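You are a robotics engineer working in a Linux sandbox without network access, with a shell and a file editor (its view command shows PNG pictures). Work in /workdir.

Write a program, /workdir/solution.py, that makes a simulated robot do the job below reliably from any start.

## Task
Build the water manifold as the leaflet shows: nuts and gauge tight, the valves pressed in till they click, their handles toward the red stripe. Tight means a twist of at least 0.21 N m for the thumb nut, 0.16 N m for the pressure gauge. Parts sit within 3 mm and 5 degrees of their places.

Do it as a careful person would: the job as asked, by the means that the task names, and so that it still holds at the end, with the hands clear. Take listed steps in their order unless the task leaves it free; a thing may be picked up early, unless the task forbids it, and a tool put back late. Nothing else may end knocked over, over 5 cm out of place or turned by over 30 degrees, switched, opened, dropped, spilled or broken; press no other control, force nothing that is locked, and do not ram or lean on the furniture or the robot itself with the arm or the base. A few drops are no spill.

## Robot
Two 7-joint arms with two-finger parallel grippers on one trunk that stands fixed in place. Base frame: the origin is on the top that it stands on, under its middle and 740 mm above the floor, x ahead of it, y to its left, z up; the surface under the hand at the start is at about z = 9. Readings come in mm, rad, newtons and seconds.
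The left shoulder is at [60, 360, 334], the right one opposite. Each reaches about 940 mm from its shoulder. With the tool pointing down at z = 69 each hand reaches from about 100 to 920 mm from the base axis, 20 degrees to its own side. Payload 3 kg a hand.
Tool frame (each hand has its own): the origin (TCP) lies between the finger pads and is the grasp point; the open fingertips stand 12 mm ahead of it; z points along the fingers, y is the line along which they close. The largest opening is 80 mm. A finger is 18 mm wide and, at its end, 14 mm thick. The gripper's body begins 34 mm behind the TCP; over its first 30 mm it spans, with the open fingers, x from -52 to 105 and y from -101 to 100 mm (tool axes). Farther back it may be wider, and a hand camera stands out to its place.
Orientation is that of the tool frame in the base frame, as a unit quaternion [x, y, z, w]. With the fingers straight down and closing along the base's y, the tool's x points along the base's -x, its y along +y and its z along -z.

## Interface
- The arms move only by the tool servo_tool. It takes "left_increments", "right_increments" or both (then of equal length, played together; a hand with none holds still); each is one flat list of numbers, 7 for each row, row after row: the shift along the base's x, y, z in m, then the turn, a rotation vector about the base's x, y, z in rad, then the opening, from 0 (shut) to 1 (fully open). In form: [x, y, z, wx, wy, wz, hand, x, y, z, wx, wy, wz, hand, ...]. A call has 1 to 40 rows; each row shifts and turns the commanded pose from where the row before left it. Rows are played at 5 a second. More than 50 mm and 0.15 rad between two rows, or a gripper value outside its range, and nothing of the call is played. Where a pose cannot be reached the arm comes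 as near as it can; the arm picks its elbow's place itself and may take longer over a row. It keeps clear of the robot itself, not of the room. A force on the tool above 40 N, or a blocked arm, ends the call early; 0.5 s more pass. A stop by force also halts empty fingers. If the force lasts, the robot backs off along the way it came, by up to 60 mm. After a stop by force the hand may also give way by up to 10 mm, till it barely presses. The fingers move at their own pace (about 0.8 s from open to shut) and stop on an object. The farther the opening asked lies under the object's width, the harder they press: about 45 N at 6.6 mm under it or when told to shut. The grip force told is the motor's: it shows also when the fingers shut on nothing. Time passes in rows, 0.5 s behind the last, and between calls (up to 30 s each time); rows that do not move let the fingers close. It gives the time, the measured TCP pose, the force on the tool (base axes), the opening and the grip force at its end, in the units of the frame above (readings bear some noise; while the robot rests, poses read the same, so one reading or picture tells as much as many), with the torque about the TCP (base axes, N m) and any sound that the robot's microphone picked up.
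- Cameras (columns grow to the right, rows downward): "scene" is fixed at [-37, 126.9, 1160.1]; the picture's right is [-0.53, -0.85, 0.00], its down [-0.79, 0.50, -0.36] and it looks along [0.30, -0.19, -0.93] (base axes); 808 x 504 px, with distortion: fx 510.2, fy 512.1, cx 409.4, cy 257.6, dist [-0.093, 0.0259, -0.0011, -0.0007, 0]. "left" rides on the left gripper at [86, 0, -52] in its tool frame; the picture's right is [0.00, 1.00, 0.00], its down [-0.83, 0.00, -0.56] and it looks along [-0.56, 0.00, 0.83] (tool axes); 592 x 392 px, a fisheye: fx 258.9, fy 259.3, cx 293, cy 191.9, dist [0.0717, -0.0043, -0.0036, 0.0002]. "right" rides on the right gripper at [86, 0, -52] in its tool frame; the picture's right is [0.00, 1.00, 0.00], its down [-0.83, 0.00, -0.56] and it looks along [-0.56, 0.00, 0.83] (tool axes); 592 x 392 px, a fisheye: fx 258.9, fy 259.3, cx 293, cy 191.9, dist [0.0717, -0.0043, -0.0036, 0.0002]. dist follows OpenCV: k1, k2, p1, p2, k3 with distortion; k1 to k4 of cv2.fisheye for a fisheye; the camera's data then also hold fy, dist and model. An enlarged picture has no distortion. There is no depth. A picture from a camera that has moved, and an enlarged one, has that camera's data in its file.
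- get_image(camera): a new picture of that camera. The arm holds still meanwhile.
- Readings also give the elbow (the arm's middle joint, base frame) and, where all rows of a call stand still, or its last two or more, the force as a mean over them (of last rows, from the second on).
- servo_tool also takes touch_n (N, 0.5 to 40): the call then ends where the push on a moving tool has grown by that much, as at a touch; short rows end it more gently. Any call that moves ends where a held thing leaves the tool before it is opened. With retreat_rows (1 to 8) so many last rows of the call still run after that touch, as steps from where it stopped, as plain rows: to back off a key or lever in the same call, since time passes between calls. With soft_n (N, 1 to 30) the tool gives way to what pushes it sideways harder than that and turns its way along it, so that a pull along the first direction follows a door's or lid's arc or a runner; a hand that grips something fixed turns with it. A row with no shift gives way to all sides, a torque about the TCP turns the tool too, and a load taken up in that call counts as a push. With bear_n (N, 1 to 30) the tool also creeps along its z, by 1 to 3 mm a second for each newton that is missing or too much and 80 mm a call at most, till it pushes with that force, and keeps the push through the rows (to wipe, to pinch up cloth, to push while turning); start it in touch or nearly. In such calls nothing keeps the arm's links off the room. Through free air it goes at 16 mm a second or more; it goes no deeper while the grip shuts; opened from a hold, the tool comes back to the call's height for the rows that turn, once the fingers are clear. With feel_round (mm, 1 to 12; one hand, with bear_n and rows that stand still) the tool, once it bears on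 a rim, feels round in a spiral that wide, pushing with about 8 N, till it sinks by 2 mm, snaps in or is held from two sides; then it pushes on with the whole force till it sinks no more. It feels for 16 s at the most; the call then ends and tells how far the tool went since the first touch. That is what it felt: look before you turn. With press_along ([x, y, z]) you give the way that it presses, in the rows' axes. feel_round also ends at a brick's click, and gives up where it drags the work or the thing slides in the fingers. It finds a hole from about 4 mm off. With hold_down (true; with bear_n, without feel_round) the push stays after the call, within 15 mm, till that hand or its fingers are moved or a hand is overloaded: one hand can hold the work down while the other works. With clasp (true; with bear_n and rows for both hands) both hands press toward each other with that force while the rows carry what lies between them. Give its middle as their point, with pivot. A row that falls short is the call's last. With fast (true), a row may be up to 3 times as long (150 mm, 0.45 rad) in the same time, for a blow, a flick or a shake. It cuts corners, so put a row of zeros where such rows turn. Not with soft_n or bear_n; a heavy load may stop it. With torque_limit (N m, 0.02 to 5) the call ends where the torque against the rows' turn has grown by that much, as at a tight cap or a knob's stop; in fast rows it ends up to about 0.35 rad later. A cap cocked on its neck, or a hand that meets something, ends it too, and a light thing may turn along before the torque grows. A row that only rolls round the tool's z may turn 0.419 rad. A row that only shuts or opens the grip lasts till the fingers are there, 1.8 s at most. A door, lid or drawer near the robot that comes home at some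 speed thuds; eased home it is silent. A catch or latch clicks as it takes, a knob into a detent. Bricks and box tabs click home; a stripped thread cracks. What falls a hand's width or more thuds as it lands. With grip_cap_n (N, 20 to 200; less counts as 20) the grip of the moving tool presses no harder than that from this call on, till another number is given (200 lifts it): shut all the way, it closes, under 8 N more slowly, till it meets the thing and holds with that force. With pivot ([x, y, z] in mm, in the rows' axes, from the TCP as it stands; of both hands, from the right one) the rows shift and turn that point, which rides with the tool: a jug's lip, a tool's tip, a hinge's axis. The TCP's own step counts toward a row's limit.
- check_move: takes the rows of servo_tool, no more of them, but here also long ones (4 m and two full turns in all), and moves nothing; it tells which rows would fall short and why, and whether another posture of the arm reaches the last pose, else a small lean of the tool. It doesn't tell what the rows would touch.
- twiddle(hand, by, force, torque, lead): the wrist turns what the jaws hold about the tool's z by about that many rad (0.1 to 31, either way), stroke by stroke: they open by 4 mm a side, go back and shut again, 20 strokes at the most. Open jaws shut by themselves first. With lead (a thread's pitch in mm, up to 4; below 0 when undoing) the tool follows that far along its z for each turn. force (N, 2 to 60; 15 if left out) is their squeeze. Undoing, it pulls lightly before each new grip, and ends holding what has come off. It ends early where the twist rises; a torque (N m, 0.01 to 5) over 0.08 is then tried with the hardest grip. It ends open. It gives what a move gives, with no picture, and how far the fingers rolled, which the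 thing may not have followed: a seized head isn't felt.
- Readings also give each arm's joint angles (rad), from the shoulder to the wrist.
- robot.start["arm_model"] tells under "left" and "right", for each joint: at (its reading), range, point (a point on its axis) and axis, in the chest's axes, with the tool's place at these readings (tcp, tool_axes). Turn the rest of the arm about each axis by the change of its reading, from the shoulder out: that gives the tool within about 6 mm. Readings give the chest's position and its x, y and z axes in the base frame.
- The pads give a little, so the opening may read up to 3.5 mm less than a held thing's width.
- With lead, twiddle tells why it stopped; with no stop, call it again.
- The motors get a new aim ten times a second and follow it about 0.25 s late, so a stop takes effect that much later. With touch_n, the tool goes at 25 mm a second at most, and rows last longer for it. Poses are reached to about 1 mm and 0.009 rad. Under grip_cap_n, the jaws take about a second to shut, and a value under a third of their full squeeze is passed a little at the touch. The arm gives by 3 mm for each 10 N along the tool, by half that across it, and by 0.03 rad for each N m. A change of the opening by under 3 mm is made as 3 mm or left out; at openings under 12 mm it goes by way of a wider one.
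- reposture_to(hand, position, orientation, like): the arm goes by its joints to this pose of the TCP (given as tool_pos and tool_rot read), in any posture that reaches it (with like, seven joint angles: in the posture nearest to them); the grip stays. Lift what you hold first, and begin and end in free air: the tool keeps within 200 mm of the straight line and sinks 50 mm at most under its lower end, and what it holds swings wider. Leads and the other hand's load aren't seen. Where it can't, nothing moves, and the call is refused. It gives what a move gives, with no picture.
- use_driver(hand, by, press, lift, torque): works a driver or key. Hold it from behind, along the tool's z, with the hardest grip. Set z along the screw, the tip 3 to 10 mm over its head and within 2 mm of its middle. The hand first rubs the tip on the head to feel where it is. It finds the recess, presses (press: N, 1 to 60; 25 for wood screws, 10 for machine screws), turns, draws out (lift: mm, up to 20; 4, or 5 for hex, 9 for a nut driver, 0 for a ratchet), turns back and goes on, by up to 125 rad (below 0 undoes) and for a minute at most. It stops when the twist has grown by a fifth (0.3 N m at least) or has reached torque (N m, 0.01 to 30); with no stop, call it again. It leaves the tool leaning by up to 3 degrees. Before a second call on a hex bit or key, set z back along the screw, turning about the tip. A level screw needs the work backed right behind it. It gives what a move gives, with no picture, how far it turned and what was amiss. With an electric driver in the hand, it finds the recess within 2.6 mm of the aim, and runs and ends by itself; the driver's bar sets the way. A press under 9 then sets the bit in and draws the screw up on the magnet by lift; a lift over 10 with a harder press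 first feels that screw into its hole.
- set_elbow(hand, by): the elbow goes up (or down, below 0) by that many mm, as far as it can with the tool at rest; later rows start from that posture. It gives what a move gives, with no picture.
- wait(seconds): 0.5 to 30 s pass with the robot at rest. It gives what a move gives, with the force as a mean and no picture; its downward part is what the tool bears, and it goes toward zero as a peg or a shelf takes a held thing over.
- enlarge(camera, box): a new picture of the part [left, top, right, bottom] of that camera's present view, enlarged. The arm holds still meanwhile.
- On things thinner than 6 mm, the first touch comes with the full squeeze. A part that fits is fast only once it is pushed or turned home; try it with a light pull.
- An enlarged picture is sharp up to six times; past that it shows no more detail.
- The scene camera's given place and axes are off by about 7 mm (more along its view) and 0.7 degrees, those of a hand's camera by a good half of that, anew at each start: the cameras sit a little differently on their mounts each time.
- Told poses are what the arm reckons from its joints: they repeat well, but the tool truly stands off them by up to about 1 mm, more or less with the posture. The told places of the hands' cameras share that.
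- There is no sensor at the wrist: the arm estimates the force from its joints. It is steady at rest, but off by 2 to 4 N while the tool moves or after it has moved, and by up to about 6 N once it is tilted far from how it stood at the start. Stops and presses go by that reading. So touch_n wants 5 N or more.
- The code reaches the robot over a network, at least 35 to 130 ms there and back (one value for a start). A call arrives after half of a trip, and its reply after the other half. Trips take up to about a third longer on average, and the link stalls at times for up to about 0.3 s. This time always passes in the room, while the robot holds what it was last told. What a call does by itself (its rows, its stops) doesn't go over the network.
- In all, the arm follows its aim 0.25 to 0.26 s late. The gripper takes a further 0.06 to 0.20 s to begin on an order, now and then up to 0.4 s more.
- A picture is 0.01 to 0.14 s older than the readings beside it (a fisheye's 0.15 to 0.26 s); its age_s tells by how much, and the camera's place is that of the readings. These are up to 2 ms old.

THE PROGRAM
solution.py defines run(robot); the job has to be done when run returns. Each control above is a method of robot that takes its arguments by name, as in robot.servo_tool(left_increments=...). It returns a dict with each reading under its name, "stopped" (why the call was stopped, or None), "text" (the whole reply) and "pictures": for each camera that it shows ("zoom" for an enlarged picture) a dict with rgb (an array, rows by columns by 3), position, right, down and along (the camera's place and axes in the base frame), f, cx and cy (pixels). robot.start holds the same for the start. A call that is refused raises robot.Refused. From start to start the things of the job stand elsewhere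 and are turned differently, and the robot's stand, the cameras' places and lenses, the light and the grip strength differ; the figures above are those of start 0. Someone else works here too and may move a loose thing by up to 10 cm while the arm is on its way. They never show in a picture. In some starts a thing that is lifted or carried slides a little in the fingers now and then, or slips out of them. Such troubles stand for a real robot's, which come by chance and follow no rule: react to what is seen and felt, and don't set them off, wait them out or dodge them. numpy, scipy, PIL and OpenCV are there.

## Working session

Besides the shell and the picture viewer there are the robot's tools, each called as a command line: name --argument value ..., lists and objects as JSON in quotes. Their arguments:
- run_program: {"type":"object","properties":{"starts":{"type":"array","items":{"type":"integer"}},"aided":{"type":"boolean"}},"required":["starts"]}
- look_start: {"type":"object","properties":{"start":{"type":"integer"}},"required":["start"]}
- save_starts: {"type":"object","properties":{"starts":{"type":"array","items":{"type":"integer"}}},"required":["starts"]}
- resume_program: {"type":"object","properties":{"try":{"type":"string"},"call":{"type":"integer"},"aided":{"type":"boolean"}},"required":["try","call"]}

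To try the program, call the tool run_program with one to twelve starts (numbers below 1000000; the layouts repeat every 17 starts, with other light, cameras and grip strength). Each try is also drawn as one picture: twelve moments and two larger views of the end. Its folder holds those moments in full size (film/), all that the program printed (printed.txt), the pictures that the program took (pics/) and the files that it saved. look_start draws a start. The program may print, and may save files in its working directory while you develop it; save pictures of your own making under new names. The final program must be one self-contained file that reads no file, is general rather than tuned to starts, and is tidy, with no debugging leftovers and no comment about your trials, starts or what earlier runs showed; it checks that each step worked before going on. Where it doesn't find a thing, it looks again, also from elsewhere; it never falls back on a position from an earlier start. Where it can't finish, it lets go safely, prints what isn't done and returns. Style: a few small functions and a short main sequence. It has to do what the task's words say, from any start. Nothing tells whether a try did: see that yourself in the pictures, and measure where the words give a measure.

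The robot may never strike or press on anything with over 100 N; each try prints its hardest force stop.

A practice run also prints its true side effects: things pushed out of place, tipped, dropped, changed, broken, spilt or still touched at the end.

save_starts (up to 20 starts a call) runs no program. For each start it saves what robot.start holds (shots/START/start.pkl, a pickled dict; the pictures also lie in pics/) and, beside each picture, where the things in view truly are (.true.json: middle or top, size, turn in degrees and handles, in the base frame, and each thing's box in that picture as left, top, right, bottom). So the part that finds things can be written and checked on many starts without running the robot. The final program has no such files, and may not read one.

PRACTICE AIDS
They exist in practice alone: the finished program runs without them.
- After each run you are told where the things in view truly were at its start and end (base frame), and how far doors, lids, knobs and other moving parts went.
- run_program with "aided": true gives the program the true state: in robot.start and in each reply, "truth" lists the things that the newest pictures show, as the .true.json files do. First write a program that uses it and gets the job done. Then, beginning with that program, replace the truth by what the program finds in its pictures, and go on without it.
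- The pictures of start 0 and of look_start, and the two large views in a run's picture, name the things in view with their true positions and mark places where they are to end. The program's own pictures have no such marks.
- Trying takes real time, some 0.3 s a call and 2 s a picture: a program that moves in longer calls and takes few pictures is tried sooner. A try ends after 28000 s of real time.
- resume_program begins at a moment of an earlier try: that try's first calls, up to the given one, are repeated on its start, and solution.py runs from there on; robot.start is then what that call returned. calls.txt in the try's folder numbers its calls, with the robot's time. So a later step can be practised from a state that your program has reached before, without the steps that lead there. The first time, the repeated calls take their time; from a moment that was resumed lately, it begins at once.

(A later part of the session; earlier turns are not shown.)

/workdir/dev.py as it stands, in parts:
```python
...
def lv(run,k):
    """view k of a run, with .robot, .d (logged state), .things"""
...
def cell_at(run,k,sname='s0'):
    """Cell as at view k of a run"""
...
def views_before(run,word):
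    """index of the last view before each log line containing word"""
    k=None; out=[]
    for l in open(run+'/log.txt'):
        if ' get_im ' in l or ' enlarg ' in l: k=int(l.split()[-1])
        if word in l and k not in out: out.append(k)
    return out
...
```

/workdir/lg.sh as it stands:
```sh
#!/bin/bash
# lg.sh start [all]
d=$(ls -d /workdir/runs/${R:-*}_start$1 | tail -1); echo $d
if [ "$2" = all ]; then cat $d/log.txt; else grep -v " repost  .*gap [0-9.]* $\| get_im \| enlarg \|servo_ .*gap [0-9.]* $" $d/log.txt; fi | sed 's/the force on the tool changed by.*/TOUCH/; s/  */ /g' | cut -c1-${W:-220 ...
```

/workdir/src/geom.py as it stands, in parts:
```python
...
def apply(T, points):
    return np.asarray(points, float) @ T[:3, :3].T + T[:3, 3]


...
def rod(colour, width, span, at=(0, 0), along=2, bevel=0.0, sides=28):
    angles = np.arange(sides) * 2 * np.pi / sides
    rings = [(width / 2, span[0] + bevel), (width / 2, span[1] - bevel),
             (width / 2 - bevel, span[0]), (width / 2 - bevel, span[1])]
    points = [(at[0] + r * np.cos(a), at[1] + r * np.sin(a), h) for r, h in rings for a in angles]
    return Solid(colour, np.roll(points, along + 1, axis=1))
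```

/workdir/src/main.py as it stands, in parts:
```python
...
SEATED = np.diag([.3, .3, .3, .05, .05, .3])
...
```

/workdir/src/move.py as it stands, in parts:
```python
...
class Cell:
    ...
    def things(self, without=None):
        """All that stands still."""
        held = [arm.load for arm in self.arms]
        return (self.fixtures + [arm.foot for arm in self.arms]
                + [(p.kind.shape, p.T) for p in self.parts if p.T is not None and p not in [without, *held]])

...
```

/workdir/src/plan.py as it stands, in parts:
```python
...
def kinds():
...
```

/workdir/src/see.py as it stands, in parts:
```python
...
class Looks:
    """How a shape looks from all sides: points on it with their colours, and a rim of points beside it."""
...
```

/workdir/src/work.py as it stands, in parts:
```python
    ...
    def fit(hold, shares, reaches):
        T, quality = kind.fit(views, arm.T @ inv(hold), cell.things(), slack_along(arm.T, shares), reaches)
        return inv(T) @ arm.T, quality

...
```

View /tmp/a.png

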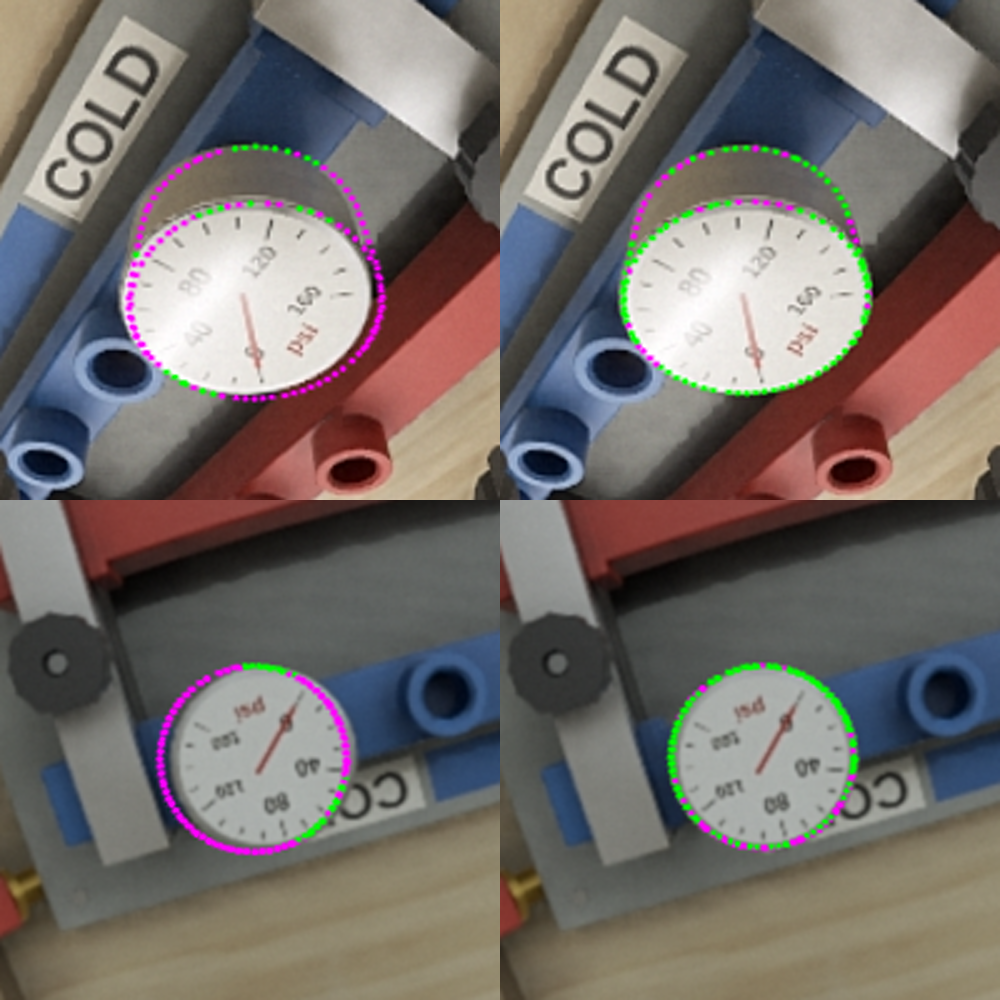

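```bash
cd /workdir && export OMP_NUM_THREADS=1 OPENBLAS_NUM_THREADS=1 && cat src/view.py && cat > a_.py <<'E'
from dev import *
cases=[]
for run in sorted(glob.glob('runs/02[679]_start*')):
    ks=views_before(run,'sits gauge')
    if not ks: continue
    k=ks[0]
    try:
        vs=[lv(run,j) for j in (k-1,k)]; cell=cell_at(run,k)
    except Exception as e: print(run,e); continue
    part=[p for p in cell.parts if p.kind.name=='gauge'][0]
    tr=[t for t in vs[1].d['truth'] if t['name']=='pressure gauge'][0]
    cases.append((run,vs,cell,part,np.array(tr['centre'])))
print(len(cases))
def model(d,bev,top=41.7,D=50):
    return [rod("brass", 11.5, (0, 8)), rod("brass", 20, (8, 19.5)), rod("pale", 49, (19.5, 19.6)),
         rod("chrome", D, (19.6, top),bevel=bev), rod("pale", d, (top, top+.1))]
for d,bev in [(49.4,0),(48.5,0),(48,0),(47.5,0),(47,0),(48.5,.7),(48,1),(47.5,1)]:
    L=Looks(model(d,bev),kinds()['gauge'].step); E=[];Q=[]
    for run,vs,cell,part,c in cases:
        T,q=L.fit(vs,part.T,cell.things(part),SEATED,(5,3,2,1.2))
        E.append(apply(T,L.centre)-c);Q.append(q)
    E=np.array(E); print(d,bev,'mean',E.mean(0),'sd',E.std(0),'max',np.abs(E).max(0),'q %.2f min %.2f'%(np.mean(Q),min(Q)),flush=True)
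E
python3 a_.py
```

```text
# ---------------------------------------------------------------- pictures

TONES = {"red": (162, 52, 47), "blue": (57, 92, 137), "brass": (182, 142, 57), "pale": (207, 200, 192),
         "dark": (67, 65, 64), "brown": (132, 102, 72), "bore": (32, 32, 34), "print": (200, 195, 188),
         "cream": (207, 200, 192), "grey": (142, 142, 138), "wood": (202, 177, 132), "steel": (150, 130, 100)}


class View:
    """One picture with the pose of its camera."""

    def __init__(self, picture, mount=np.eye(4)):
        axes = np.array([picture["right"], picture["down"], picture["along"]]).T
        self.told = pose(picture["position"], Rotation.from_matrix(axes).as_matrix())
        self.T = self.told @ mount
        self.rgb = picture["rgb"]
        self.soft = cv2.GaussianBlur(self.rgb.astype(np.float32), (0, 0), 0.8) + 12
        self.f = np.array([picture["f"], picture.get("fy", picture["f"])])
        self.centre = np.array([picture["cx"], picture["cy"]])
        self.dist = picture["dist"] if picture.get("model") == "fisheye" else None

    def bend(self, angle):
        """Image radius, in focal lengths, of a ray this far off the axis."""
        if self.dist is None:
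            return np.tan(np.minimum(angle, 1.5))
        return angle * np.polyval([*self.dist[::-1], 1], np.minimum(angle, 1.5) ** 2)

    def project(self, points, camera=None):
        p = apply(inv(self.T if camera is None else camera), points)
        r = np.hypot(p[..., 0], p[..., 1]) + 1e-9
        return self.centre + self.f * p[..., :2] * (self.bend(np.arctan2(r, p[..., 2])) / r)[..., None]

    def rays(self, pixels):
        q = (np.asarray(pixels, float) - self.centre) / self.f
        angles = np.linspace(0, 1.5, 1500)
        angle = np.interp(norm(q, axis=-1), self.bend(angles), angles)[..., None]
        return np.concatenate([unit(q) * np.sin(angle), np.cos(angle)], -1) @ self.T[:3, :3].T

    def on_level(self, pixels, z):
        rays = self.rays(pixels)
        return self.T[:3, 3] + rays * ((z - self.T[2, 3]) / rays[..., 2:])

    def inside(self, pixels, margin=2):
        return ((pixels > margin) & (pixels < np.array(self.rgb.shape[1::-1]) - margin - 1)).all(-1)

    def sample(self, image, pixels):
        return cv2.remap(image, pixels.astype(np.float32), None, cv2.INTER_LINEAR, borderMode=cv2.BORDER_REPLICATE)


def first_hit(things, eye, rays):
    """The depth and the solid that each ray meets first; eye is one point, or one for each ray."""
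    depth, met = np.full(len(rays), np.inf), np.full(len(rays), None)
    for solids, T in things:
        origins, ways = np.broadcast_arrays(apply(inv(T), eye), rays @ T[:3, :3])
        for solid in solids:
            towards = solid.centre - origins
            i = np.flatnonzero((towards ** 2).sum(1) - (towards * ways).sum(1) ** 2 < solid.radius ** 2)
            if len(i):
                entry = solid.entry(origins[i], ways[i])
                nearer = entry < depth[i]
                depth[i[nearer]], met[i[nearer]] = entry[nearer], solid
    return depth, met


def visible_outline(view, shape, T, others, step):
    """Outline points that nothing hides, their outward directions, and how the colour changes there (nan: unknown)."""
    eye, things = view.T[:3, 3], [(shape, T), *others]
    rims = [(solid, *solid.outline(apply(inv(T), eye), step)) for solid in shape if solid.colour != "steel"]
    points, out = (np.vstack([rim[k] for rim in rims]) for k in (1, 2))
    owner, depth = np.concatenate([[rim[0]] * len(rim[1]) for rim in rims]), norm(apply(T, points) - eye, axis=1)
    (near, on), (next_to, beside) = (first_hit(things, eye, unit(apply(T, points + side * out) - eye)) for side in (-0.2, 1))
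    own, shown, other = (np.array([solid and solid.colour or "" for solid in solids]) for solids in (owner, on, beside))
    keep = (view.inside(view.project(apply(T, points)), 4) & ((on == owner) | (near > depth - 1) & (shown == own))
            & (next_to > depth + np.where(other == "", 25, -8)) & (own != other))
    change = np.subtract(*(np.log([TONES.get(c, (np.nan,) * 3) for c in colours[keep]]).reshape(-1, 3) for colours in (own, other)))
    return points[keep], out[keep], unit(change - 0.7 * change.mean(1, keepdims=True))


def find_edges(view, shape, T, others, reach, step):
    """For each outline point the nearby place in the picture where its colour ends."""
    points, out, change = visible_outline(view, shape, T, others, step)
    if not len(points):
        return points, np.zeros((0, 2)), np.zeros((0, 2)), np.zeros(0)
    pixels = view.project(apply(T, points))
    per_mm = view.project(apply(T, points + out)) - pixels
    scale = norm(per_mm, axis=1)
    n = int(np.clip(reach * np.median(scale), 3, 40)) + 3
    offsets = np.arange(-n, n + 1)
    lines = view.sample(view.soft, pixels[:, None] + offsets[None, :, None] * unit(per_mm)[:, None])
    slopes = np.gradient(np.log(lines), axis=1)
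    fall = np.where(np.isnan(change[:, :1]), norm(slopes - 0.7 * slopes.mean(2, keepdims=True), axis=2),
                    -np.einsum("ijk,ik->ij", slopes, change))
    best = (fall * (1 - 0.5 * (offsets / n) ** 2))[:, 3:-3].argmax(1) + 3
    rows, about = np.arange(len(best))[:, None], best[:, None] + np.arange(-3, 4)
    steps = np.abs(np.diff(lines[rows, about], axis=1)).sum(2) ** 2 + 1e-6
    place = offsets[best] + steps @ np.arange(-2.5, 3) / steps.sum(1)
    a, b, c = fall[rows, about[:, 2:5]].T
    weight = np.clip((b - 0.006) / 0.02, 0, 1) * (b >= np.maximum(a, c))
    return points, pixels + place[:, None] * unit(per_mm), per_mm / scale[:, None] ** 2, weight


def misfit(view, edges, T, camera=None):
    """How far (mm) each outline point lies from the edge that was found for it."""
    points, pixels, normal, _ = edges
    return ((view.project(apply(T, points), camera) - pixels) * normal).sum(1)
35
49.4 0 mean [ 0.11  0.21 -1.04] sd [0.8  0.55 0.96] max [2.91 1.73 3.87] q 0.61 min 0.48
48.5 0 mean [-0.05  0.21 -0.92] sd [0.78 0.54 0.86] max [2.6  1.72 3.27] q 0.55 min 0.41
48 0 mean [-0.14  0.21 -0.76] sd [0.78 0.51 0.82] max [2.24 1.57 2.63] q 0.50 min 0.37
47.5 0 mean [-0.2   0.21 -0.49] sd [0.75 0.5  0.79] max [2.1  1.51 2.04] q 0.47 min 0.36
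47 0 mean [-0.13  0.2  -0.29] sd [0.69 0.49 0.83] max [1.93 1.5  2.03] q 0.47 min 0.38
48.5 0.7 mean [-0.09  0.23 -0.8 ] sd [0.77 0.51 0.92] max [2.49 1.73 3.11] q 0.54 min 0.41
48 1 mean [-0.21  0.23 -0.54] sd [0.76 0.48 0.85] max [2.32 1.66 2.42] q 0.50 min 0.34
47.5 1 mean [-0.24  0.21 -0.11] sd [0.74 0.47 0.8 ] max [2.14 1.63 1.91] q 0.48 min 0.38
```

```bash
cd /workdir && R=029 W=170 ./lg.sh 79 | awk '/SAVED s2/,/SAVED s4/' | grep -v "search\|^ \[" | head -90
```

```text
SAVED s2 call 149
 # pick strap left 36 [-1.29 0. 17.83] [ 0.26 0. -0.97] [-0.26 0.04 -0.97]
 # last look [0.15 1.25 0.04] [-0. -0. 0.] q 0.98 ERR [-0.7 1.1 -0.5] tilt 0/0
 # hold strap [0.1 0.88 0.07] [0. 0.01 0.09] q 0.94 ERR [-1.1 0.8 0.3] tilt 0/0
 # hold strap [-0.03 0.18 -0.08] [ 0. 0.04 -0.03] q 0.85 ERR [-0.7 1.2 0.4] tilt 0/1
 # aim [-1.21 0.78 0.35] q 0.46
 # hold strap [ 0.33 -0.43 0.18] [-0. 0. -0.05] q 0.95 ERR [-0.6 1. 0. ] tilt 0/1
 # aim [-1.95 0.75 0.23] q 0.62
176 349s/712 L servo_ {'touch_n': 6} d=[ 0.07 0.14 -29.94] [342. 444.6 89.3] F [-1.5 -0.8 -1.9] gap 23.4 stopped in row 5 (left hand): TOUCH
 # left [ 0.23 0.36 23.34]
177 364s/739 L servo_ {'bear_n': 8, 'feel_round': 3, 'press_along': [0, 0, -1]} d=[0. 0. 0.] [340.2 445. 65.6] F [-2.4 0.3 0.3] gap 23.4 the left tool went since the firs
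 # left after feeling [-1.57 0.76 -0.36]
 # sits strap [-2.44 1.26 1.06] [-0.22 0.22 0.13] q 0.77 ERR [0.4 1.4 0.4] tilt 0/0
 # TROUBLE the strap did not sit in its place
 # pick strap left 36 [ 0.52 0. 14.93] [-0.26 0. -0.97] [-0.27 0.02 -0.96]
 # last look [1.63 0.8 0.72] [-0. 0. 0.06] q 0.87 ERR [ 2.2 2. -2.1] tilt 1/0
 # hold strap [ 0.14 0.53 -0.09] [-0. 0.04 0.11] q 0.64 ERR [ 1.8 1.7 -1.1] tilt 1/0
 # hold strap [ 0.13 0.37 -0.1 ] [0. 0.04 0.01] q 0.70 ERR [ 1.4 1.7 -1.9] tilt 0/1
 # aim [-1.46 0.95 0.31] q 0.43
 # hold strap [ 0.14 0.06 -0.1 ] [ 0. 0.04 -0.02] q 0.66 ERR [ 1.6 1.3 -1.9] tilt 0/1
 # aim [-1.75 1.14 0.3 ] q 0.55
212 427s/827 L servo_ {'touch_n': 6} d=[ -0.17 -0.21 -29.88] [342. 444.6 61.6] F [-1.2 0.6 0.6] gap 23.4 stopped in row 15 (left hand): TOUCH
 # left [ 0.97 0.31 -0.92]
 # sits strap [-2.99 0.94 1.5 ] [-0.07 -0.05 0.19] q 0.78 ERR [-0.2 1.1 0.9] tilt 0/0
 # TROUBLE the strap did not sit in its place
 # pick strap left 36 [ 0.52 0. 14.93] [-0.26 0. -0.97] [-0.27 0.02 -0.96]
 # last look [1.02 0.87 0.48] [-0. 0. 0.02] q 0.90 ERR [ 1.6 1.5 -1.7] tilt 2/0
 # hold strap [ 0.12 0.76 -0.02] [-0.01 0.03 0.19] q 0.63 ERR [ 1.9 1.7 -0.9] tilt 1/0
 # hold strap [ 0.12 0.03 -0.05] [ 0. 0.03 -0.01] q 0.65 ERR [ 1.2 1.1 -0.8] tilt 0/1
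 # aim [-1.59 0.64 0.31] q 0.42
 # hold strap [ 0.13 -0.03 -0.02] [-0. 0.02 -0.01] q 0.73 ERR [ 1.3 1.1 -0.8] tilt 0/1
 # aim [-1.65 0.91 0.32] q 0.60
247 491s/910 L servo_ {'touch_n': 6} d=[ 0.43 0.36 -29.72] [340.9 443.7 84.9] F [-0.5 -0.4 0.5] gap 23.6 stopped in row 4 (left hand): TOUCH
 # left [-0.23 -0.56 23.02]
248 495s/917 L servo_ {'bear_n': 8, 'feel_round': 3, 'press_along': [0, 0, -1]} d=[0. 0. 0.] [342.2 444.7 60.9] F [-5.1 1.5 -1.1] gap 23.6 the left tool went since the fi
 # left after feeling [ 1.07 0.44 -0.98]
 # sits strap [-2.4 1. 1.36] [-0.19 0.11 0.32] q 0.78 ERR [-0.6 1.2 0.7] tilt 0/0
SAVED s3 call 255
 # pick strap left 36 [ 1.29 0. 17.83] [-0.26 0. -0.97] [ 0.01 -0.26 -0.97]
 # last look [-0.54 -0.93 -0.3 ] [-0. -0. -0.1] q 0.95 ERR [-1.6 -0.2 -1. ] tilt 0/0
 # hold strap [-0.05 0.64 -0.14] [0. 0. 0.03] q 0.77 ERR [-2.3 -0.2 -0.6] tilt 0/0
 # hold strap [0.24 0.2 0.28] [ 0. -0.11 0.02] q 0.88 ERR [-0.6 1.3 0.4] tilt 0/0
 # aim [-1.89 1.24 -0.23] q 0.37
 # hold strap [ 0.01 -0.16 0.18] [-0. 0.01 0. ] q 0.97 ERR [0. 1. 0.7] tilt 0/0
 # aim [-1.73 1.26 -0.07] q 0.47
283 554s/990 L servo_ {'touch_n': 6} d=[ 0.76 -0.51 -29.84] [339. 175.2 89.1] F [-1.4 -0.6 1.1] gap 23.4 stopped in row 3 (left hand): TOUCH
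 # left [-0.76 0.51 24.64]
284 558s/997 L servo_ {'bear_n': 8, 'feel_round': 3, 'press_along': [0, 0, -1]} d=[0. 0. 0.] [340.8 175.3 65.1] F [-1.2 -0.5 0.3] gap 23.4 the left tool went since the fi
 # left after feeling [1.04 0.61 0.64]
 # sits strap [-1.5 1.49 -4.14] [ 0.22 0.58 -0.13] q 0.53 ERR [-1.3 0.6 -4.8] tilt 1/0
 # TROUBLE the strap did not sit in its place
 # pick strap right 36 [ 0. 0. 15.] [ 0. 0. -1.] [-0.01 0. -1. ]
 # last look [-2.35 -2.08 1.93] [-0. 0. -0.5] q 0.87 ERR [-1.6 -1. -2.8] tilt 1/0
 # hold strap [ 0.02 -0.24 -0.39] [-0. -0.25 0.07] q 0.57 ERR [-1.3 -0.4 -1.7] tilt 1/0
 # slid? [ 2.31 -0.18 -2.04] [-0.01 0.58 0.43] q 0.86 score 0.70 ERR [ 0.9 -0.5 -0. ] tilt 1/0
 # hold strap [-0.09 -0.12 -0.05] [-0. 0.03 0.01] q 0.88 ERR [ 0.7 -0.1 0. ] tilt 0/0
 # aim [ 0.83 -0. -0.24] q 0.50
 # hold strap [-0.17 0.08 0.14] [-0. 0.07 0.03] q 0.94 ERR [ 0.9 -0.1 0.1] tilt 0/1
 # aim [ 0.37 0.38 -0.13] q 0.52
320 621s/1078 R servo_ {'touch_n': 6} d=[ 0.42 -0.22 -29.68] [338.7 174.8 60.2] F [-1.8 -1.6 0.7] gap 23.2 stopped in row 15 (right hand): TOUCH
 # left [0.38 0.52 0.28]
 # sits strap [ 0.64 2.05 -0.56] [-0.12 0.03 0.55] q 0.65 ERR [ 0.8 1.2 -1.3] tilt 0/0
SAVED s4 call 328
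```

```bash
cd /workdir && for s in 69 70 71 72 73 75 76 77 78 79 80 81; do grep -H "passed its limit\|blocked\|thud\|crack\|REFUSED" runs/029_start$s/log.txt | sed 's/  */ /g' | cut -c1-260; done
```

```text
runs/029_start69/log.txt:REFUSED left reposture_to was refused: it found no way there; nothing moved
runs/029_start69/log.txt:REFUSED left reposture_to was refused: it found no way there; nothing moved
runs/029_start70/log.txt:REFUSED left reposture_to was refused: it found no way there; nothing moved
runs/029_start72/log.txt:286 820s/1302 L twiddl {'by': 8.0, 'lead': 1.35, 'torque': 0.33} [ 340.9 -124.5 78. ] F [ 2.2 -1.7 0. ] gap 30.7 stopped: the force on the tool passed its limit at 40 N (the readings are from after the stop); the commanded pose is now 
runs/029_start73/log.txt:REFUSED right reposture_to was refused: it found no way there; nothing moved
runs/029_start73/log.txt:REFUSED right reposture_to was refused: it found no way there; nothing moved
runs/029_start73/log.txt:REFUSED right reposture_to was refused: it found no way there; nothing moved
runs/029_start73/log.txt:REFUSED right reposture_to was refused: it found no way there; nothing moved
runs/029_start73/log.txt:REFUSED right reposture_to was refused: it found no way there; nothing moved
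runs/029_start73/log.txt:REFUSED right reposture_to was refused: it found no way there; nothing moved
runs/029_start73/log.txt:REFUSED right reposture_to was refused: it found no way there; nothing moved
runs/029_start73/log.txt:REFUSED right reposture_to was refused: it found no way there; nothing moved
runs/029_start73/log.txt:REFUSED right reposture_to was refused: it found no way there; nothing moved
runs/029_start73/log.txt:REFUSED right reposture_to was refused: it found no way there; nothing moved
runs/029_start73/log.txt:REFUSED right reposture_to was refused: it found no way there; nothing moved
runs/029_start73/log.txt:REFUSED right reposture_to was refused: it found no way there; nothing moved
runs/029_start73/log.txt:REFUSED right reposture_to was refused: it found no way there; nothing moved
runs/029_start73/log.txt:REFUSED right reposture_to was refused: it found no way there; nothing moved
runs/029_start73/log.txt:REFUSED left reposture_to was refused: it found no way there; nothing moved
runs/029_start75/log.txt:352 959s/1525 L servo_ {'pivot': [-0.755506244348112, -1.0119699612337456, -0.0], 'bear_n': 6, 'torque_limit': 0.2} d=[0. 0. 0.] [385.3 -72.6 104.6] F [0.1 1.4 1.9] gap 49.7 stopped in row 2 (left hand): the force on the tool passed it
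runs/029_start75/log.txt:REFUSED right reposture_to was refused: it found no way there; nothing moved
runs/029_start75/log.txt:REFUSED left the red valve has slipped out
runs/029_start77/log.txt:REFUSED left reposture_to was refused: it found no way there; nothing moved
runs/029_start78/log.txt:REFUSED left reposture_to was refused: it found no way there; nothing moved
runs/029_start79/log.txt:REFUSED left reposture_to was refused: it found no way there; nothing moved
runs/029_start79/log.txt:453 1149s/1802 R twiddl {'by': 8.0, 'lead': 1.35, 'torque': 0.33} [340.3 174.2 79. ] F [ 0. -0.9 -0.6] gap 30.8 stopped: the force on the tool passed its limit at 40 N (the readings are from after the stop); the commanded pose is now t
runs/029_start80/log.txt:REFUSED left the strap has slipped out
runs/029_start80/log.txt:REFUSED left reposture_to was refused: it found no way there; nothing moved
runs/029_start80/log.txt:361 961s/1505 R servo_ {'touch_n': 6} d=[ 0.02 0.29 -9.1 ] [385.9 225.4 101.5] F [ 1.4 -0.4 0.3] gap 50.0 stopped in row 5 (right hand): the force on the tool passed its limit at 40 N (the readings are from after the stop); the command
runs/029_start80/log.txt:REFUSED left the blue valve has slipped out
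runs/029_start81/log.txt:REFUSED left reposture_to was refused: it found no way there; nothing moved
```

```bash
cd /workdir && cat src/move.py src/plan.py
```

```text
# ---------------------------------------------------------------- free moves

DOWN = spin(Y, np.pi)


class Cell:
    """The arms and what is known of the room."""

    def __init__(self, robot):
        readings = dict(robot.start)
        self.arms = [Arm(robot, readings, name) for name in ("left", "right")]
        self.fixtures = [(TABLE, np.eye(4)), (POLE, np.eye(4)), (BALL, pose(readings["pictures"]["scene"]["position"]))]
        self.unseen = [([box(None, (100, 900), (-900, 1100), (0, 130)), box(None, (560, 900), (-900, 1100), (0, 255))],
                        np.eye(4)), (WALLS, shift(280, min(290, self.arms[1].T[1, 3] + 670)))]
        self.parts = []
        self.plate = None
        self.rng = np.random.default_rng(0)

    def other(self, arm):
        return self.arms[arm is self.arms[0]]

    def things(self, without=None):
        """All that stands still."""
        held = [arm.load for arm in self.arms]
        return (self.fixtures + [arm.foot for arm in self.arms]
                + [(p.kind.shape, p.T) for p in self.parts if p.T is not None and p not in [without, *held]])

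    def look(self, arm, points=None):
        """A picture from a hand that knows where the robot itself is in it."""
        view = arm.picture(points)
        view.arm, view.tool, other = arm, view.told @ inv(arm.camera), self.other(arm)
        view.robot = ([(hand_shape(round(arm.gap))[:3], view.tool), (hand_shape(round(other.gap)), other.T)]
                      + arm.body(arm.q)[1:8] + other.body(other.q)[1:])
        return view

    def room(self, arm, q, shape=None, without=None):
        """How much room the hand, its load and the links have in each posture, wherever the other arm is."""
        other, shape, things = self.other(arm), shape or arm.shape(SWAY), self.things(without) + self.unseen
        tools, links = arm.chain.tools(q), arm.chain.links(q)
        own = [(BALL, pose(arm.chain.point[1]))] + [(BALL, shifts(links[:, k])) for k in (2, 3, 4, 5)]
        return np.min([gaps(shape, tools, things + own, 100),
                       gaps(shape, tools, [other.foot, (BALL, pose(other.chain.point[1]))], 100) - 12,
                       arms_room(links, other.chain.point[1]),
                       links_room(links[:, 2:], [thing for thing in things if thing is not arm.foot])], 0)

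    def between(self, arm, q, theirs):
        """The room between an arm in each posture and the other arm in the posture theirs."""
        hand, *balls = self.other(arm).body(theirs)
        shape, tools, links = arm.shape(), arm.chain.tools(q), arm.chain.links(q)
        return np.min([gaps(shape, tools, [hand], 100), gaps(shape, tools, balls, 100) - 12, links_room(links, [hand]) - 12,
                       *(arms_room(links, T[:3, 3]) for _, T in balls[:9])], 0)

    def room_now(self, arm, q):
        return np.minimum(self.room(arm, q), self.between(arm, q, self.other(arm).q))


def arms_room(links, point):
    """The room between links and a point of the other arm; the distance that the robot keeps has a berth in it."""
    beyond = norm(links[:, :9] - point, axis=2).min(1) - ARMS_APART
    return 2 * beyond + BERTH * (beyond > 0)


def links_room(links, things):
    return np.min([solid.height(apply(inv(T), links)).max(2).min(1) for solids, T in things for solid in solids], 0) - LINK_RADIUS


def grow_way(cell, arm, ends, free):
    """Postures in short free steps from one end to the other: two trees grow toward each other till they meet."""
    trees, stride = [[[end]] for end in ends], np.array([.05, .05, .05, .05, .1, .1, .12])
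    for turn in range(80):
        mine, theirs = trees[turn % 2], trees[1 - turn % 2]
        tips, others = np.array([way[-1] for way in mine]), np.array([way[-1] for way in theirs])
        closest = np.argsort(norm((others[:, None] - tips) / stride, axis=2).min(1))[:3]
        aims = ends[0] + cell.rng.random((24, 1)) * (ends[1] - ends[0]) + cell.rng.normal(size=(24, 7)) * (0.4 + turn / 60)
        aims = np.vstack([others[closest], others[-4:], aims.clip(arm.chain.low, arm.chain.high)])
        nearest = norm((aims[:, None] - tips) / stride, axis=2).argmin(1)
        shares = np.arange(1, 13)[:, None] / np.abs((aims - tips[nearest]) / stride).max(1).clip(1)
        lines = tips[nearest] + shares.clip(0, 1)[..., None] * (aims - tips[nearest])
        for k, count in enumerate(free(lines.reshape(-1, 7)).reshape(12, -1).cumprod(0).sum(0)):
            if count and k < len(closest) and shares[count - 1, k] >= 1:
                return (mine[nearest[k]] + theirs[closest[k]][::-1])[::1 - 2 * (turn % 2)]
            if count:
                mine.append(mine[nearest[k]] + [lines[count - 1, k]])
    arm.chain.shunned.append(ends[1])
    raise Trouble(f"the {arm.name} arm has no free way")


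def swing_to(cell, arm, goal):
    """Bring an arm to a posture by straight moves of its joints that touch nothing."""
    def free(q):
        away = np.abs(q[:, None] - ends)[..., :4].max(2)
        return ((cell.room_now(arm, q) > (rooms - 3 + 50 * away).min(1).clip(None, BERTH))
                & (arm.chain.tools(q)[:, 2, 3] > lowest - 20) & ((arm.chain.doubtful(q) == 0) | (away.min(1) < 0.25)))

    def straight(a, b):
        q = np.linspace(a, b, int(np.abs(b - a).max() / 0.04) + 3)
        places = arm.chain.tools(q)[:, :3, 3]
        return (places[:, 2].min() > places[[0, -1], 2].min() - 35
                and norm(places - np.linspace(*places[[0, -1]], len(q)), axis=1).max() < (50 if arm.load else 170)
                and free(q).all())

    ends = np.array([arm.q, goal])
    rooms, lowest = cell.room_now(arm, ends), arm.chain.tools(ends)[:, 2, 3].min()
    if rooms[1] < 1 or arm.chain.doubtful(goal) == np.inf:
        raise Trouble(f"the {arm.name} arm has no room there")
    way = list(ends) if straight(*ends) else grow_way(cell, arm, ends, free)
    while len(way) > 1:
        way = way[next((k for k in range(len(way) - 1, 1, -1) if straight(way[0], way[k])), 1):]
        arm.swing(way[0])


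def first_that_works(action, options):
    """Carry out the action with the first of the options with which it works; that option."""
    for option in options:
        with contextlib.suppress(Trouble):
            action(*option)
            return option
    raise Trouble("no way was found")


def park(cell, arm, theirs):
    """Fold an arm up, out of the way of the postures that the other is going to pass; that one first leaves its shoulder free."""
    other, folds = cell.other(arm), [(-0.5, 0, 2.4), (-0.9, 0, 2.4), (-0.8, 0, 2.0), (-0.35, 1.2, 1.8), (-0.35, -1.2, 1.8)]
    q = np.array([[a, lean, twist, bend, 0, np.pi - lean - bend, roll] for a in np.radians(np.arange(-90, 91, 10))
                  for lean, twist, bend in folds for roll in (-1.5, 0) if abs(a + twist) < 1.6])
    rooms = np.array([cell.between(arm, q, posture) for posture in theirs])
    aside = norm(arm.chain.tools(q)[:, None, :2, 3] - other.chain.links(theirs[-1][None])[..., :2], axis=2).min(1)
    q = q[np.argsort(np.abs(q - arm.q).sum(1) + 100 / rooms.clip(10).min(0) + 300 / rooms[-1].clip(1) + (350 - aside).clip(0) / 70)]
    if np.abs(q[0] - arm.q).max() > 0.1:
        if arms_room(other.chain.links(other.q[None]), arm.chain.point[1]) < 200:
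            with contextlib.suppress(Trouble):
                swing_to(cell, other, other.q - (0.25, 0.1, 0, 0, 0, 0, 0))
        first_that_works(swing_to, [(cell, arm, posture) for posture in q[cell.room_now(arm, q) > 10][:4]])


def travel(cell, arm, q):
    """Bring an arm to a posture through free air; the other arm makes way."""
    other, swept = cell.other(arm), np.linspace(arm.q, q, 6)[1:]
    if (cell.between(arm, swept, other.q) < [35, 35, 35, 35, 70]).any():
        with contextlib.suppress(Trouble):
            park(cell, other, swept)
    swing_to(cell, arm, q)


def viewpoints(cell, arm, target, distance, leans):
    """Tool poses and postures that look at a point, the direction of each look, and its cost."""
    sight = apply(arm.camera, [0, -0.12 * distance, distance])
    tools = np.array([pose(target) @ spin(Z, yaw) @ spin(Y, 0.48 - lean) @ DOWN @ pose(-sight)
                      for lean in leans for yaw in np.radians(np.arange(0, 360, 30) + cell.rng.uniform(0, 30))])
    q, strain = arm.chain.solve(tools)
    ways = unit((tools @ arm.camera)[:, :3, 3] - target)
    hidden = first_hit(cell.things(), target + 50 * ways, ways)[0] < distance
    cost = strain + 0.3 * np.abs(q - arm.q).max(1) + 10 * hidden + np.where(cell.room(arm, q) < BERTH, np.inf, 0)
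    return tools, q, ways, cost


def go_look(cell, arms, target, distance, leans, extra=lambda tools, ways: 0):
    """Bring the best placed of the arms to where its camera looks at a point; that arm."""
    options = []
    for arm, farther in itertools.product(arms, (0, 130)):
        tools, q, ways, cost = viewpoints(cell, arm, np.array(target, float), distance + farther, leans)
        options += zip(cost + extra(tools, ways) + farther / 20, itertools.repeat(arm), q)
    options.sort(key=lambda option: option[0])
    _, arm, _ = first_that_works(travel, [(cell, arm, q) for cost, arm, q in options[:8] if cost < 40])
    arm.rest()
    return arm


# ---------------------------------------------------------------- the parts and how they can be held

SPARE, TIGHT, BACK = 12, 6, 60


def pinches(point, closing, width, cost, depths=(0, 4, 8)):
    """Grasps across a thing from all sides: the tool's pose in the thing's frame, the width and the cost."""
    first = -Z if abs(closing[2]) < 0.5 else X
    for y, angle, depth in itertools.product((closing, -closing), np.radians(np.arange(0, 360, 15)), depths):
        z = apply(spin(y, angle), first)
        yield pose(point - depth * z, np.array([np.cross(y, z), y, z]).T), width, cost + depth ** 2 / 50


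def round_pinches(point, width, cost, depths=(0, 4, 8), step=30):
    for angle in np.radians(np.arange(0, 180, step)):
        yield from pinches(point, apply(spin(Z, angle), X), width, cost, depths)


class Kind(Looks):
    """A kind of part: how it looks, lies, is held and goes in."""

    def __init__(self, name, shape, step, ups, turns, grasps, lean):
        super().__init__(shape, step)
        self.name, self.ups, self.lean = name, ups, lean
        self.hover = shift(z=35 + 0.6 * self.radius)
        self.turns = np.array([spin(Z, 2 * np.pi * k / turns) for k in range(turns)])
        self.grasps, self.widths, self.costs = (np.array(column) for column in zip(*grasps))
        itself = [(shape, np.eye(4))]
        fits = (self.room_for(2, np.eye(4), itself) > 0) & (gaps(LENS, self.grasps, itself) > 0)
        self.grasps, self.widths, self.costs = self.grasps[fits], self.widths[fits], self.costs[fits]

    def room_for(self, spare, T, things):
        """The room that a hand, opened by so much more than needed, has at each grasp of a part at T."""
        room = np.zeros(len(self.grasps))
        for width in set(self.widths):
            room[self.widths == width] = gaps(hand_shape(min(80, int(width) + spare), BACK), T @ self.grasps[self.widths == width], things, 12)
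        return room

    def beside(self, hold, width):
        """The added cost of each grasp while the other hand has this hold."""
        room = self.room_for(SPARE, np.eye(4), [(hand_shape(width + SPARE, BACK), hold)])
        return np.where(room > 3, (12 - room) / 4, np.inf)

    @functools.cache
    def beside_grasp(self, k):
        return self.beside(self.grasps[k], int(self.widths[k]))


def bar_kind(colour):
    grasps = [grasp for y in (8, -20, 36, -50, 66) for grasp in pinches((0, y, 20), X, 29, abs(y - 8) / 12, (0, 6, 11))]
    grasps += [*pinches((0, 8, 15), Z, 30, 1, (2,)), *pinches((0, -52, 15), Z, 30, 5, (2,))]
    grasps += [grasp for y in PORTS[1:] for grasp in round_pinches((0, y, 42.5), 28, 4, (0,))]
    return Kind(f"{colour} bar", bar_shape(colour), 8, [Z, X, -X], 1, grasps, 0.8)


def valve_kind(colour):
    grasps = [*round_pinches(Z * 4.5, 15, 0.5, step=15), *round_pinches(Z * 62, 22, 4, step=15), *pinches(Z * 33.4, Z, 67, 2),
              *pinches(Z * 44, Y, 23, 0), *pinches((6, 0, 44), X, 35, 1), *pinches((6, 0, 30), X, 35, 1)]
    grasps += [grasp for x in (-6, 6) for grasp in pinches((x, 0, 33.4), Z, 67, 3.5, (4, 8))]
    return Kind(f"{colour} valve", valve_shape(colour), 3.5, [Y, -Y, X, Z, -Z], 1, grasps, 0.28)


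@functools.cache
def kinds():
    strap = [grasp for x in (0, -25, 25, -50, 50) for grasp in pinches((x, 0, 13), Y, 24, abs(x) / 40, (2, 5, 8))]
    strap += [grasp for x in (0, -42, 42) for grasp in pinches((x, 0, 13), Z, 8, 1, (2,))]
    gauge = [*round_pinches(Z * 31, 50, 0, (0, 4, 12)), *round_pinches(Z * 8, 19, 1, (0, 4)), *pinches(Z * 21, Z, 42, 3, (0,))]
    nut = [*round_pinches(Z * 13, 31, 0, (2.5, 8)), *round_pinches(Z * -2, 17, 2, (0,))]
    return {kind.name: kind for kind in [
        bar_kind("red"), bar_kind("blue"), valve_kind("red"), valve_kind("blue"),
        Kind("gauge", GAUGE, 4, [Z, -Z, X + Z], 12, gauge, 0.1), Kind("strap", STRAP, 4.5, [Z, -Z, Y], 2, strap, 0.8),
        Kind("nut", NUT, 3, [Z, -Z, X], 12, nut, 0.1)]}


class Part:
    def __init__(self, kind, T=None):
        self.kind, self.T, self.step, self.missed = kind, T, None, []
        self.clicked = self.fast = False
        self.tries = self.doubts = 0

    @property
    def middle(self):
        return apply(self.T, self.kind.centre)


# ---------------------------------------------------------------- choosing grasps

HANDOVER = 4


def reach_costs(cell, arm, tools, aside, without=None):
    """Postures for tool poses shifted aside, and the cost of reaching those, the poses themselves, and drawing back."""
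    if not len(tools):
        return np.zeros((0, 7)), np.zeros(0)
    q_aside, cost = arm.chain.solve(aside)
    q, reached = arm.chain.follow(tools, q_aside, 16)
    cost += 16 * ~arm.chain.follow(tools @ shift(z=-BACK), q_aside, 8)[1]
    wrist = hand_shape(40)[-1:]
    room = np.minimum(cell.room(arm, q, wrist, without=without), cell.room(arm, q_aside, wrist, without=without))
    room = np.min([room, *(gaps(hand_shape(40), poses, [cell.other(arm).foot]) - 27 for poses in (aside, tools))], 0)
    return q_aside, np.where(reached & (room > 5), (cost + arm.chain.strain(q)) / 2 + 25 / room.clip(5), np.inf)


def placings(cell, arm, kind, goals, holds, widths):
    """For each hold the cost of putting the part at its best goal, which goal that is, and the posture above it."""
    tools = goals[None] @ holds[:, None]
    room = np.array([gaps(hand_shape(int(width) + TIGHT, BACK), row, cell.things(), 10) if -hold[2, 2] > math.cos(kind.lean)
                     else np.zeros(len(goals)) for row, hold, width in zip(tools, holds, widths)])
    cost, q = np.full(room.shape, np.inf), np.zeros((*room.shape, 7))
    q[room > 0.8], cost[room > 0.8] = reach_costs(cell, arm, tools[room > 0.8], kind.hover @ tools[room > 0.8])
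    best = cost.argmin(1)
    return cost.min(1) + 20 * (1 + holds[:, 2, 2]), best, q[np.arange(len(holds)), best]


def prospects(cell, kind, goals):
    """For each arm what each grasp will cost till the part is at a goal, with one handover at most."""
    direct = {arm: placings(cell, arm, kind, goals, kind.grasps, kind.widths)[0] + kind.costs for arm in cell.arms}
    upright = np.flatnonzero(kind.grasps[:, 2, 2] < -0.99)
    return {arm: np.min([direct[arm]] + [kind.costs + HANDOVER + kind.beside_grasp(int(k)) + direct[cell.other(arm)][k]
                                         for k in upright if direct[cell.other(arm)][k] < np.inf], 0)
            for arm in cell.arms}


def pickings(cell, part, goals):
    """The ways to pick a part up that lead to a goal, best first: arm, grasp, opening and the posture before it."""
    kind, options, later = part.kind, [], prospects(cell, part.kind, goals)
    wide, narrow = (kind.room_for(spare, part.T, cell.things(part)) for spare in (SPARE, TIGHT))
    ks = np.flatnonzero(narrow > 1)
    for arm in cell.arms:
        tools = part.T @ kind.grasps[ks]
        postures, costs = reach_costs(cell, arm, tools, tools @ shift(z=-BACK), part)
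        costs += (3 - wide[ks]).clip(0, 5) + 3 * (1 + tools[:, 2, 2]) + cell.rng.random(len(ks)) * 3 * (part.tries - 1)
        costs += sum(8 * (np.abs(tools - T) / [1, 1, 1, 60] < 0.2).all((1, 2)) for T in part.missed)
        for i in np.argsort(costs + np.minimum(later[arm][ks], 12))[:min(30, np.isfinite(costs).sum())]:
            k = int(ks[i])
            twice = kind.costs[k] + HANDOVER + np.min(kind.beside_grasp(k) + later[cell.other(arm)])
            opening = kind.widths[k] + (SPARE if wide[k] > min(2, narrow[k] - 0.5) else TIGHT)
            options.append((costs[i] + min(later[arm][k], twice), arm, k, opening, postures[i]))
    return [option[1:] for option in sorted(options, key=lambda option: option[0]) if option[0] < 60]


def draggings(cell, part):
    """The ways to slide a part to where more grasps reach it, best first: arm, shift and the posture over the part."""
    kind, things, options = part.kind, cell.things(part), []
    top = apply(part.T, kind.heart) * [1, 1, 0] + Z * apply(part.T, kind.corners)[:, 2].max()
    tools = np.array([pose(top) @ spin(Z, yaw) @ pose(turn=lean) @ DOWN @ shift(z=-12) for yaw in np.radians(np.arange(0, 360, 30))
                      for lean in np.array([0 * X, X, -X, Y, -Y, 2 * Y, -2 * Y]) * 0.3])
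    starts = [(arm, *reach_costs(cell, arm, tools, shift(z=BACK) @ tools, part)) for arm in cell.arms]
    for angle, length in itertools.product(np.radians(np.arange(0, 360, 20)), (40, 90, 180)):
        way = apply(spin(Z, angle), length * X)
        path = shifts(np.linspace(0, way, 10))
        room = gaps(kind.shape, path @ part.T, things[1:])
        if room.min() > min(room[0] - 0.5, 4) and part.middle[0] + way[0] > 110 and abs(part.middle[1] + way[1] - cell.plate.T[1, 3]) < 700:
            gain = np.sqrt((kind.room_for(SPARE, path[-1] @ part.T, things) > 2).mean()) * 60 - length / 40
            clear = gaps(hand_shape(0, BACK), path[:, None] @ tools, things, 10).reshape(10, -1).min(0)
            for arm, postures, costs in starts:
                costs = costs + reach_costs(cell, arm, tools, path[-1] @ tools, part)[1] + 30 * (1 + tools[:, 2, 2])
                costs = np.where(clear > 3, costs - clear / 3 + 3 * cell.rng.random(len(tools)), np.inf)
                options.append((costs.min() - gain, arm, way, postures[costs.argmin()]))
    return [option[1:] for option in sorted(options, key=lambda option: option[0]) if option[0] < 60]


def meeting(cell, giver, grasp):
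    """Where the giver should hold its part for the other hand to take a grasp: the cost and both postures."""
    taker = cell.other(giver)
    poses = np.tile(np.eye(4), (3000, 1, 1))
    poses[:, :3, :3] = Rotation.random(3000, random_state=0).as_matrix()
    poses[:, :3, 3] = cell.rng.uniform((280, -170, 130), (470, 170, 270), (3000, 3)) - poses[:, :3, :3] @ giver.load.kind.centre
    ease = sum(((poses @ hold)[:, :3, 2] * unit(poses[:, :3, 3] - arm.chain.point[0] - 200 * Z)).sum(1)
               for arm, hold in ((giver, giver.hold), (taker, grasp)))
    poses = poses[np.argsort(-ease)[:120]]
    q_giver, cost = giver.chain.solve(poses @ giver.hold)
    q_taker, more = reach_costs(cell, taker, poses @ grasp, poses @ grasp @ shift(z=-BACK))
    room = np.minimum(cell.room(giver, q_giver), gaps(hand_shape(80, BACK), poses @ grasp, cell.things()))
    links = norm(giver.chain.links(q_giver)[:, :9, None] - taker.chain.links(q_taker)[:, None, :9], axis=3).min((1, 2))
    cost = np.where((room > BERTH) & (links > ARMS_APART + 50), cost + more + poses[:, 2, 3] / 100, np.inf)
    k = cost.argmin()
    return cost[k], q_giver[k], q_taker[k]
```

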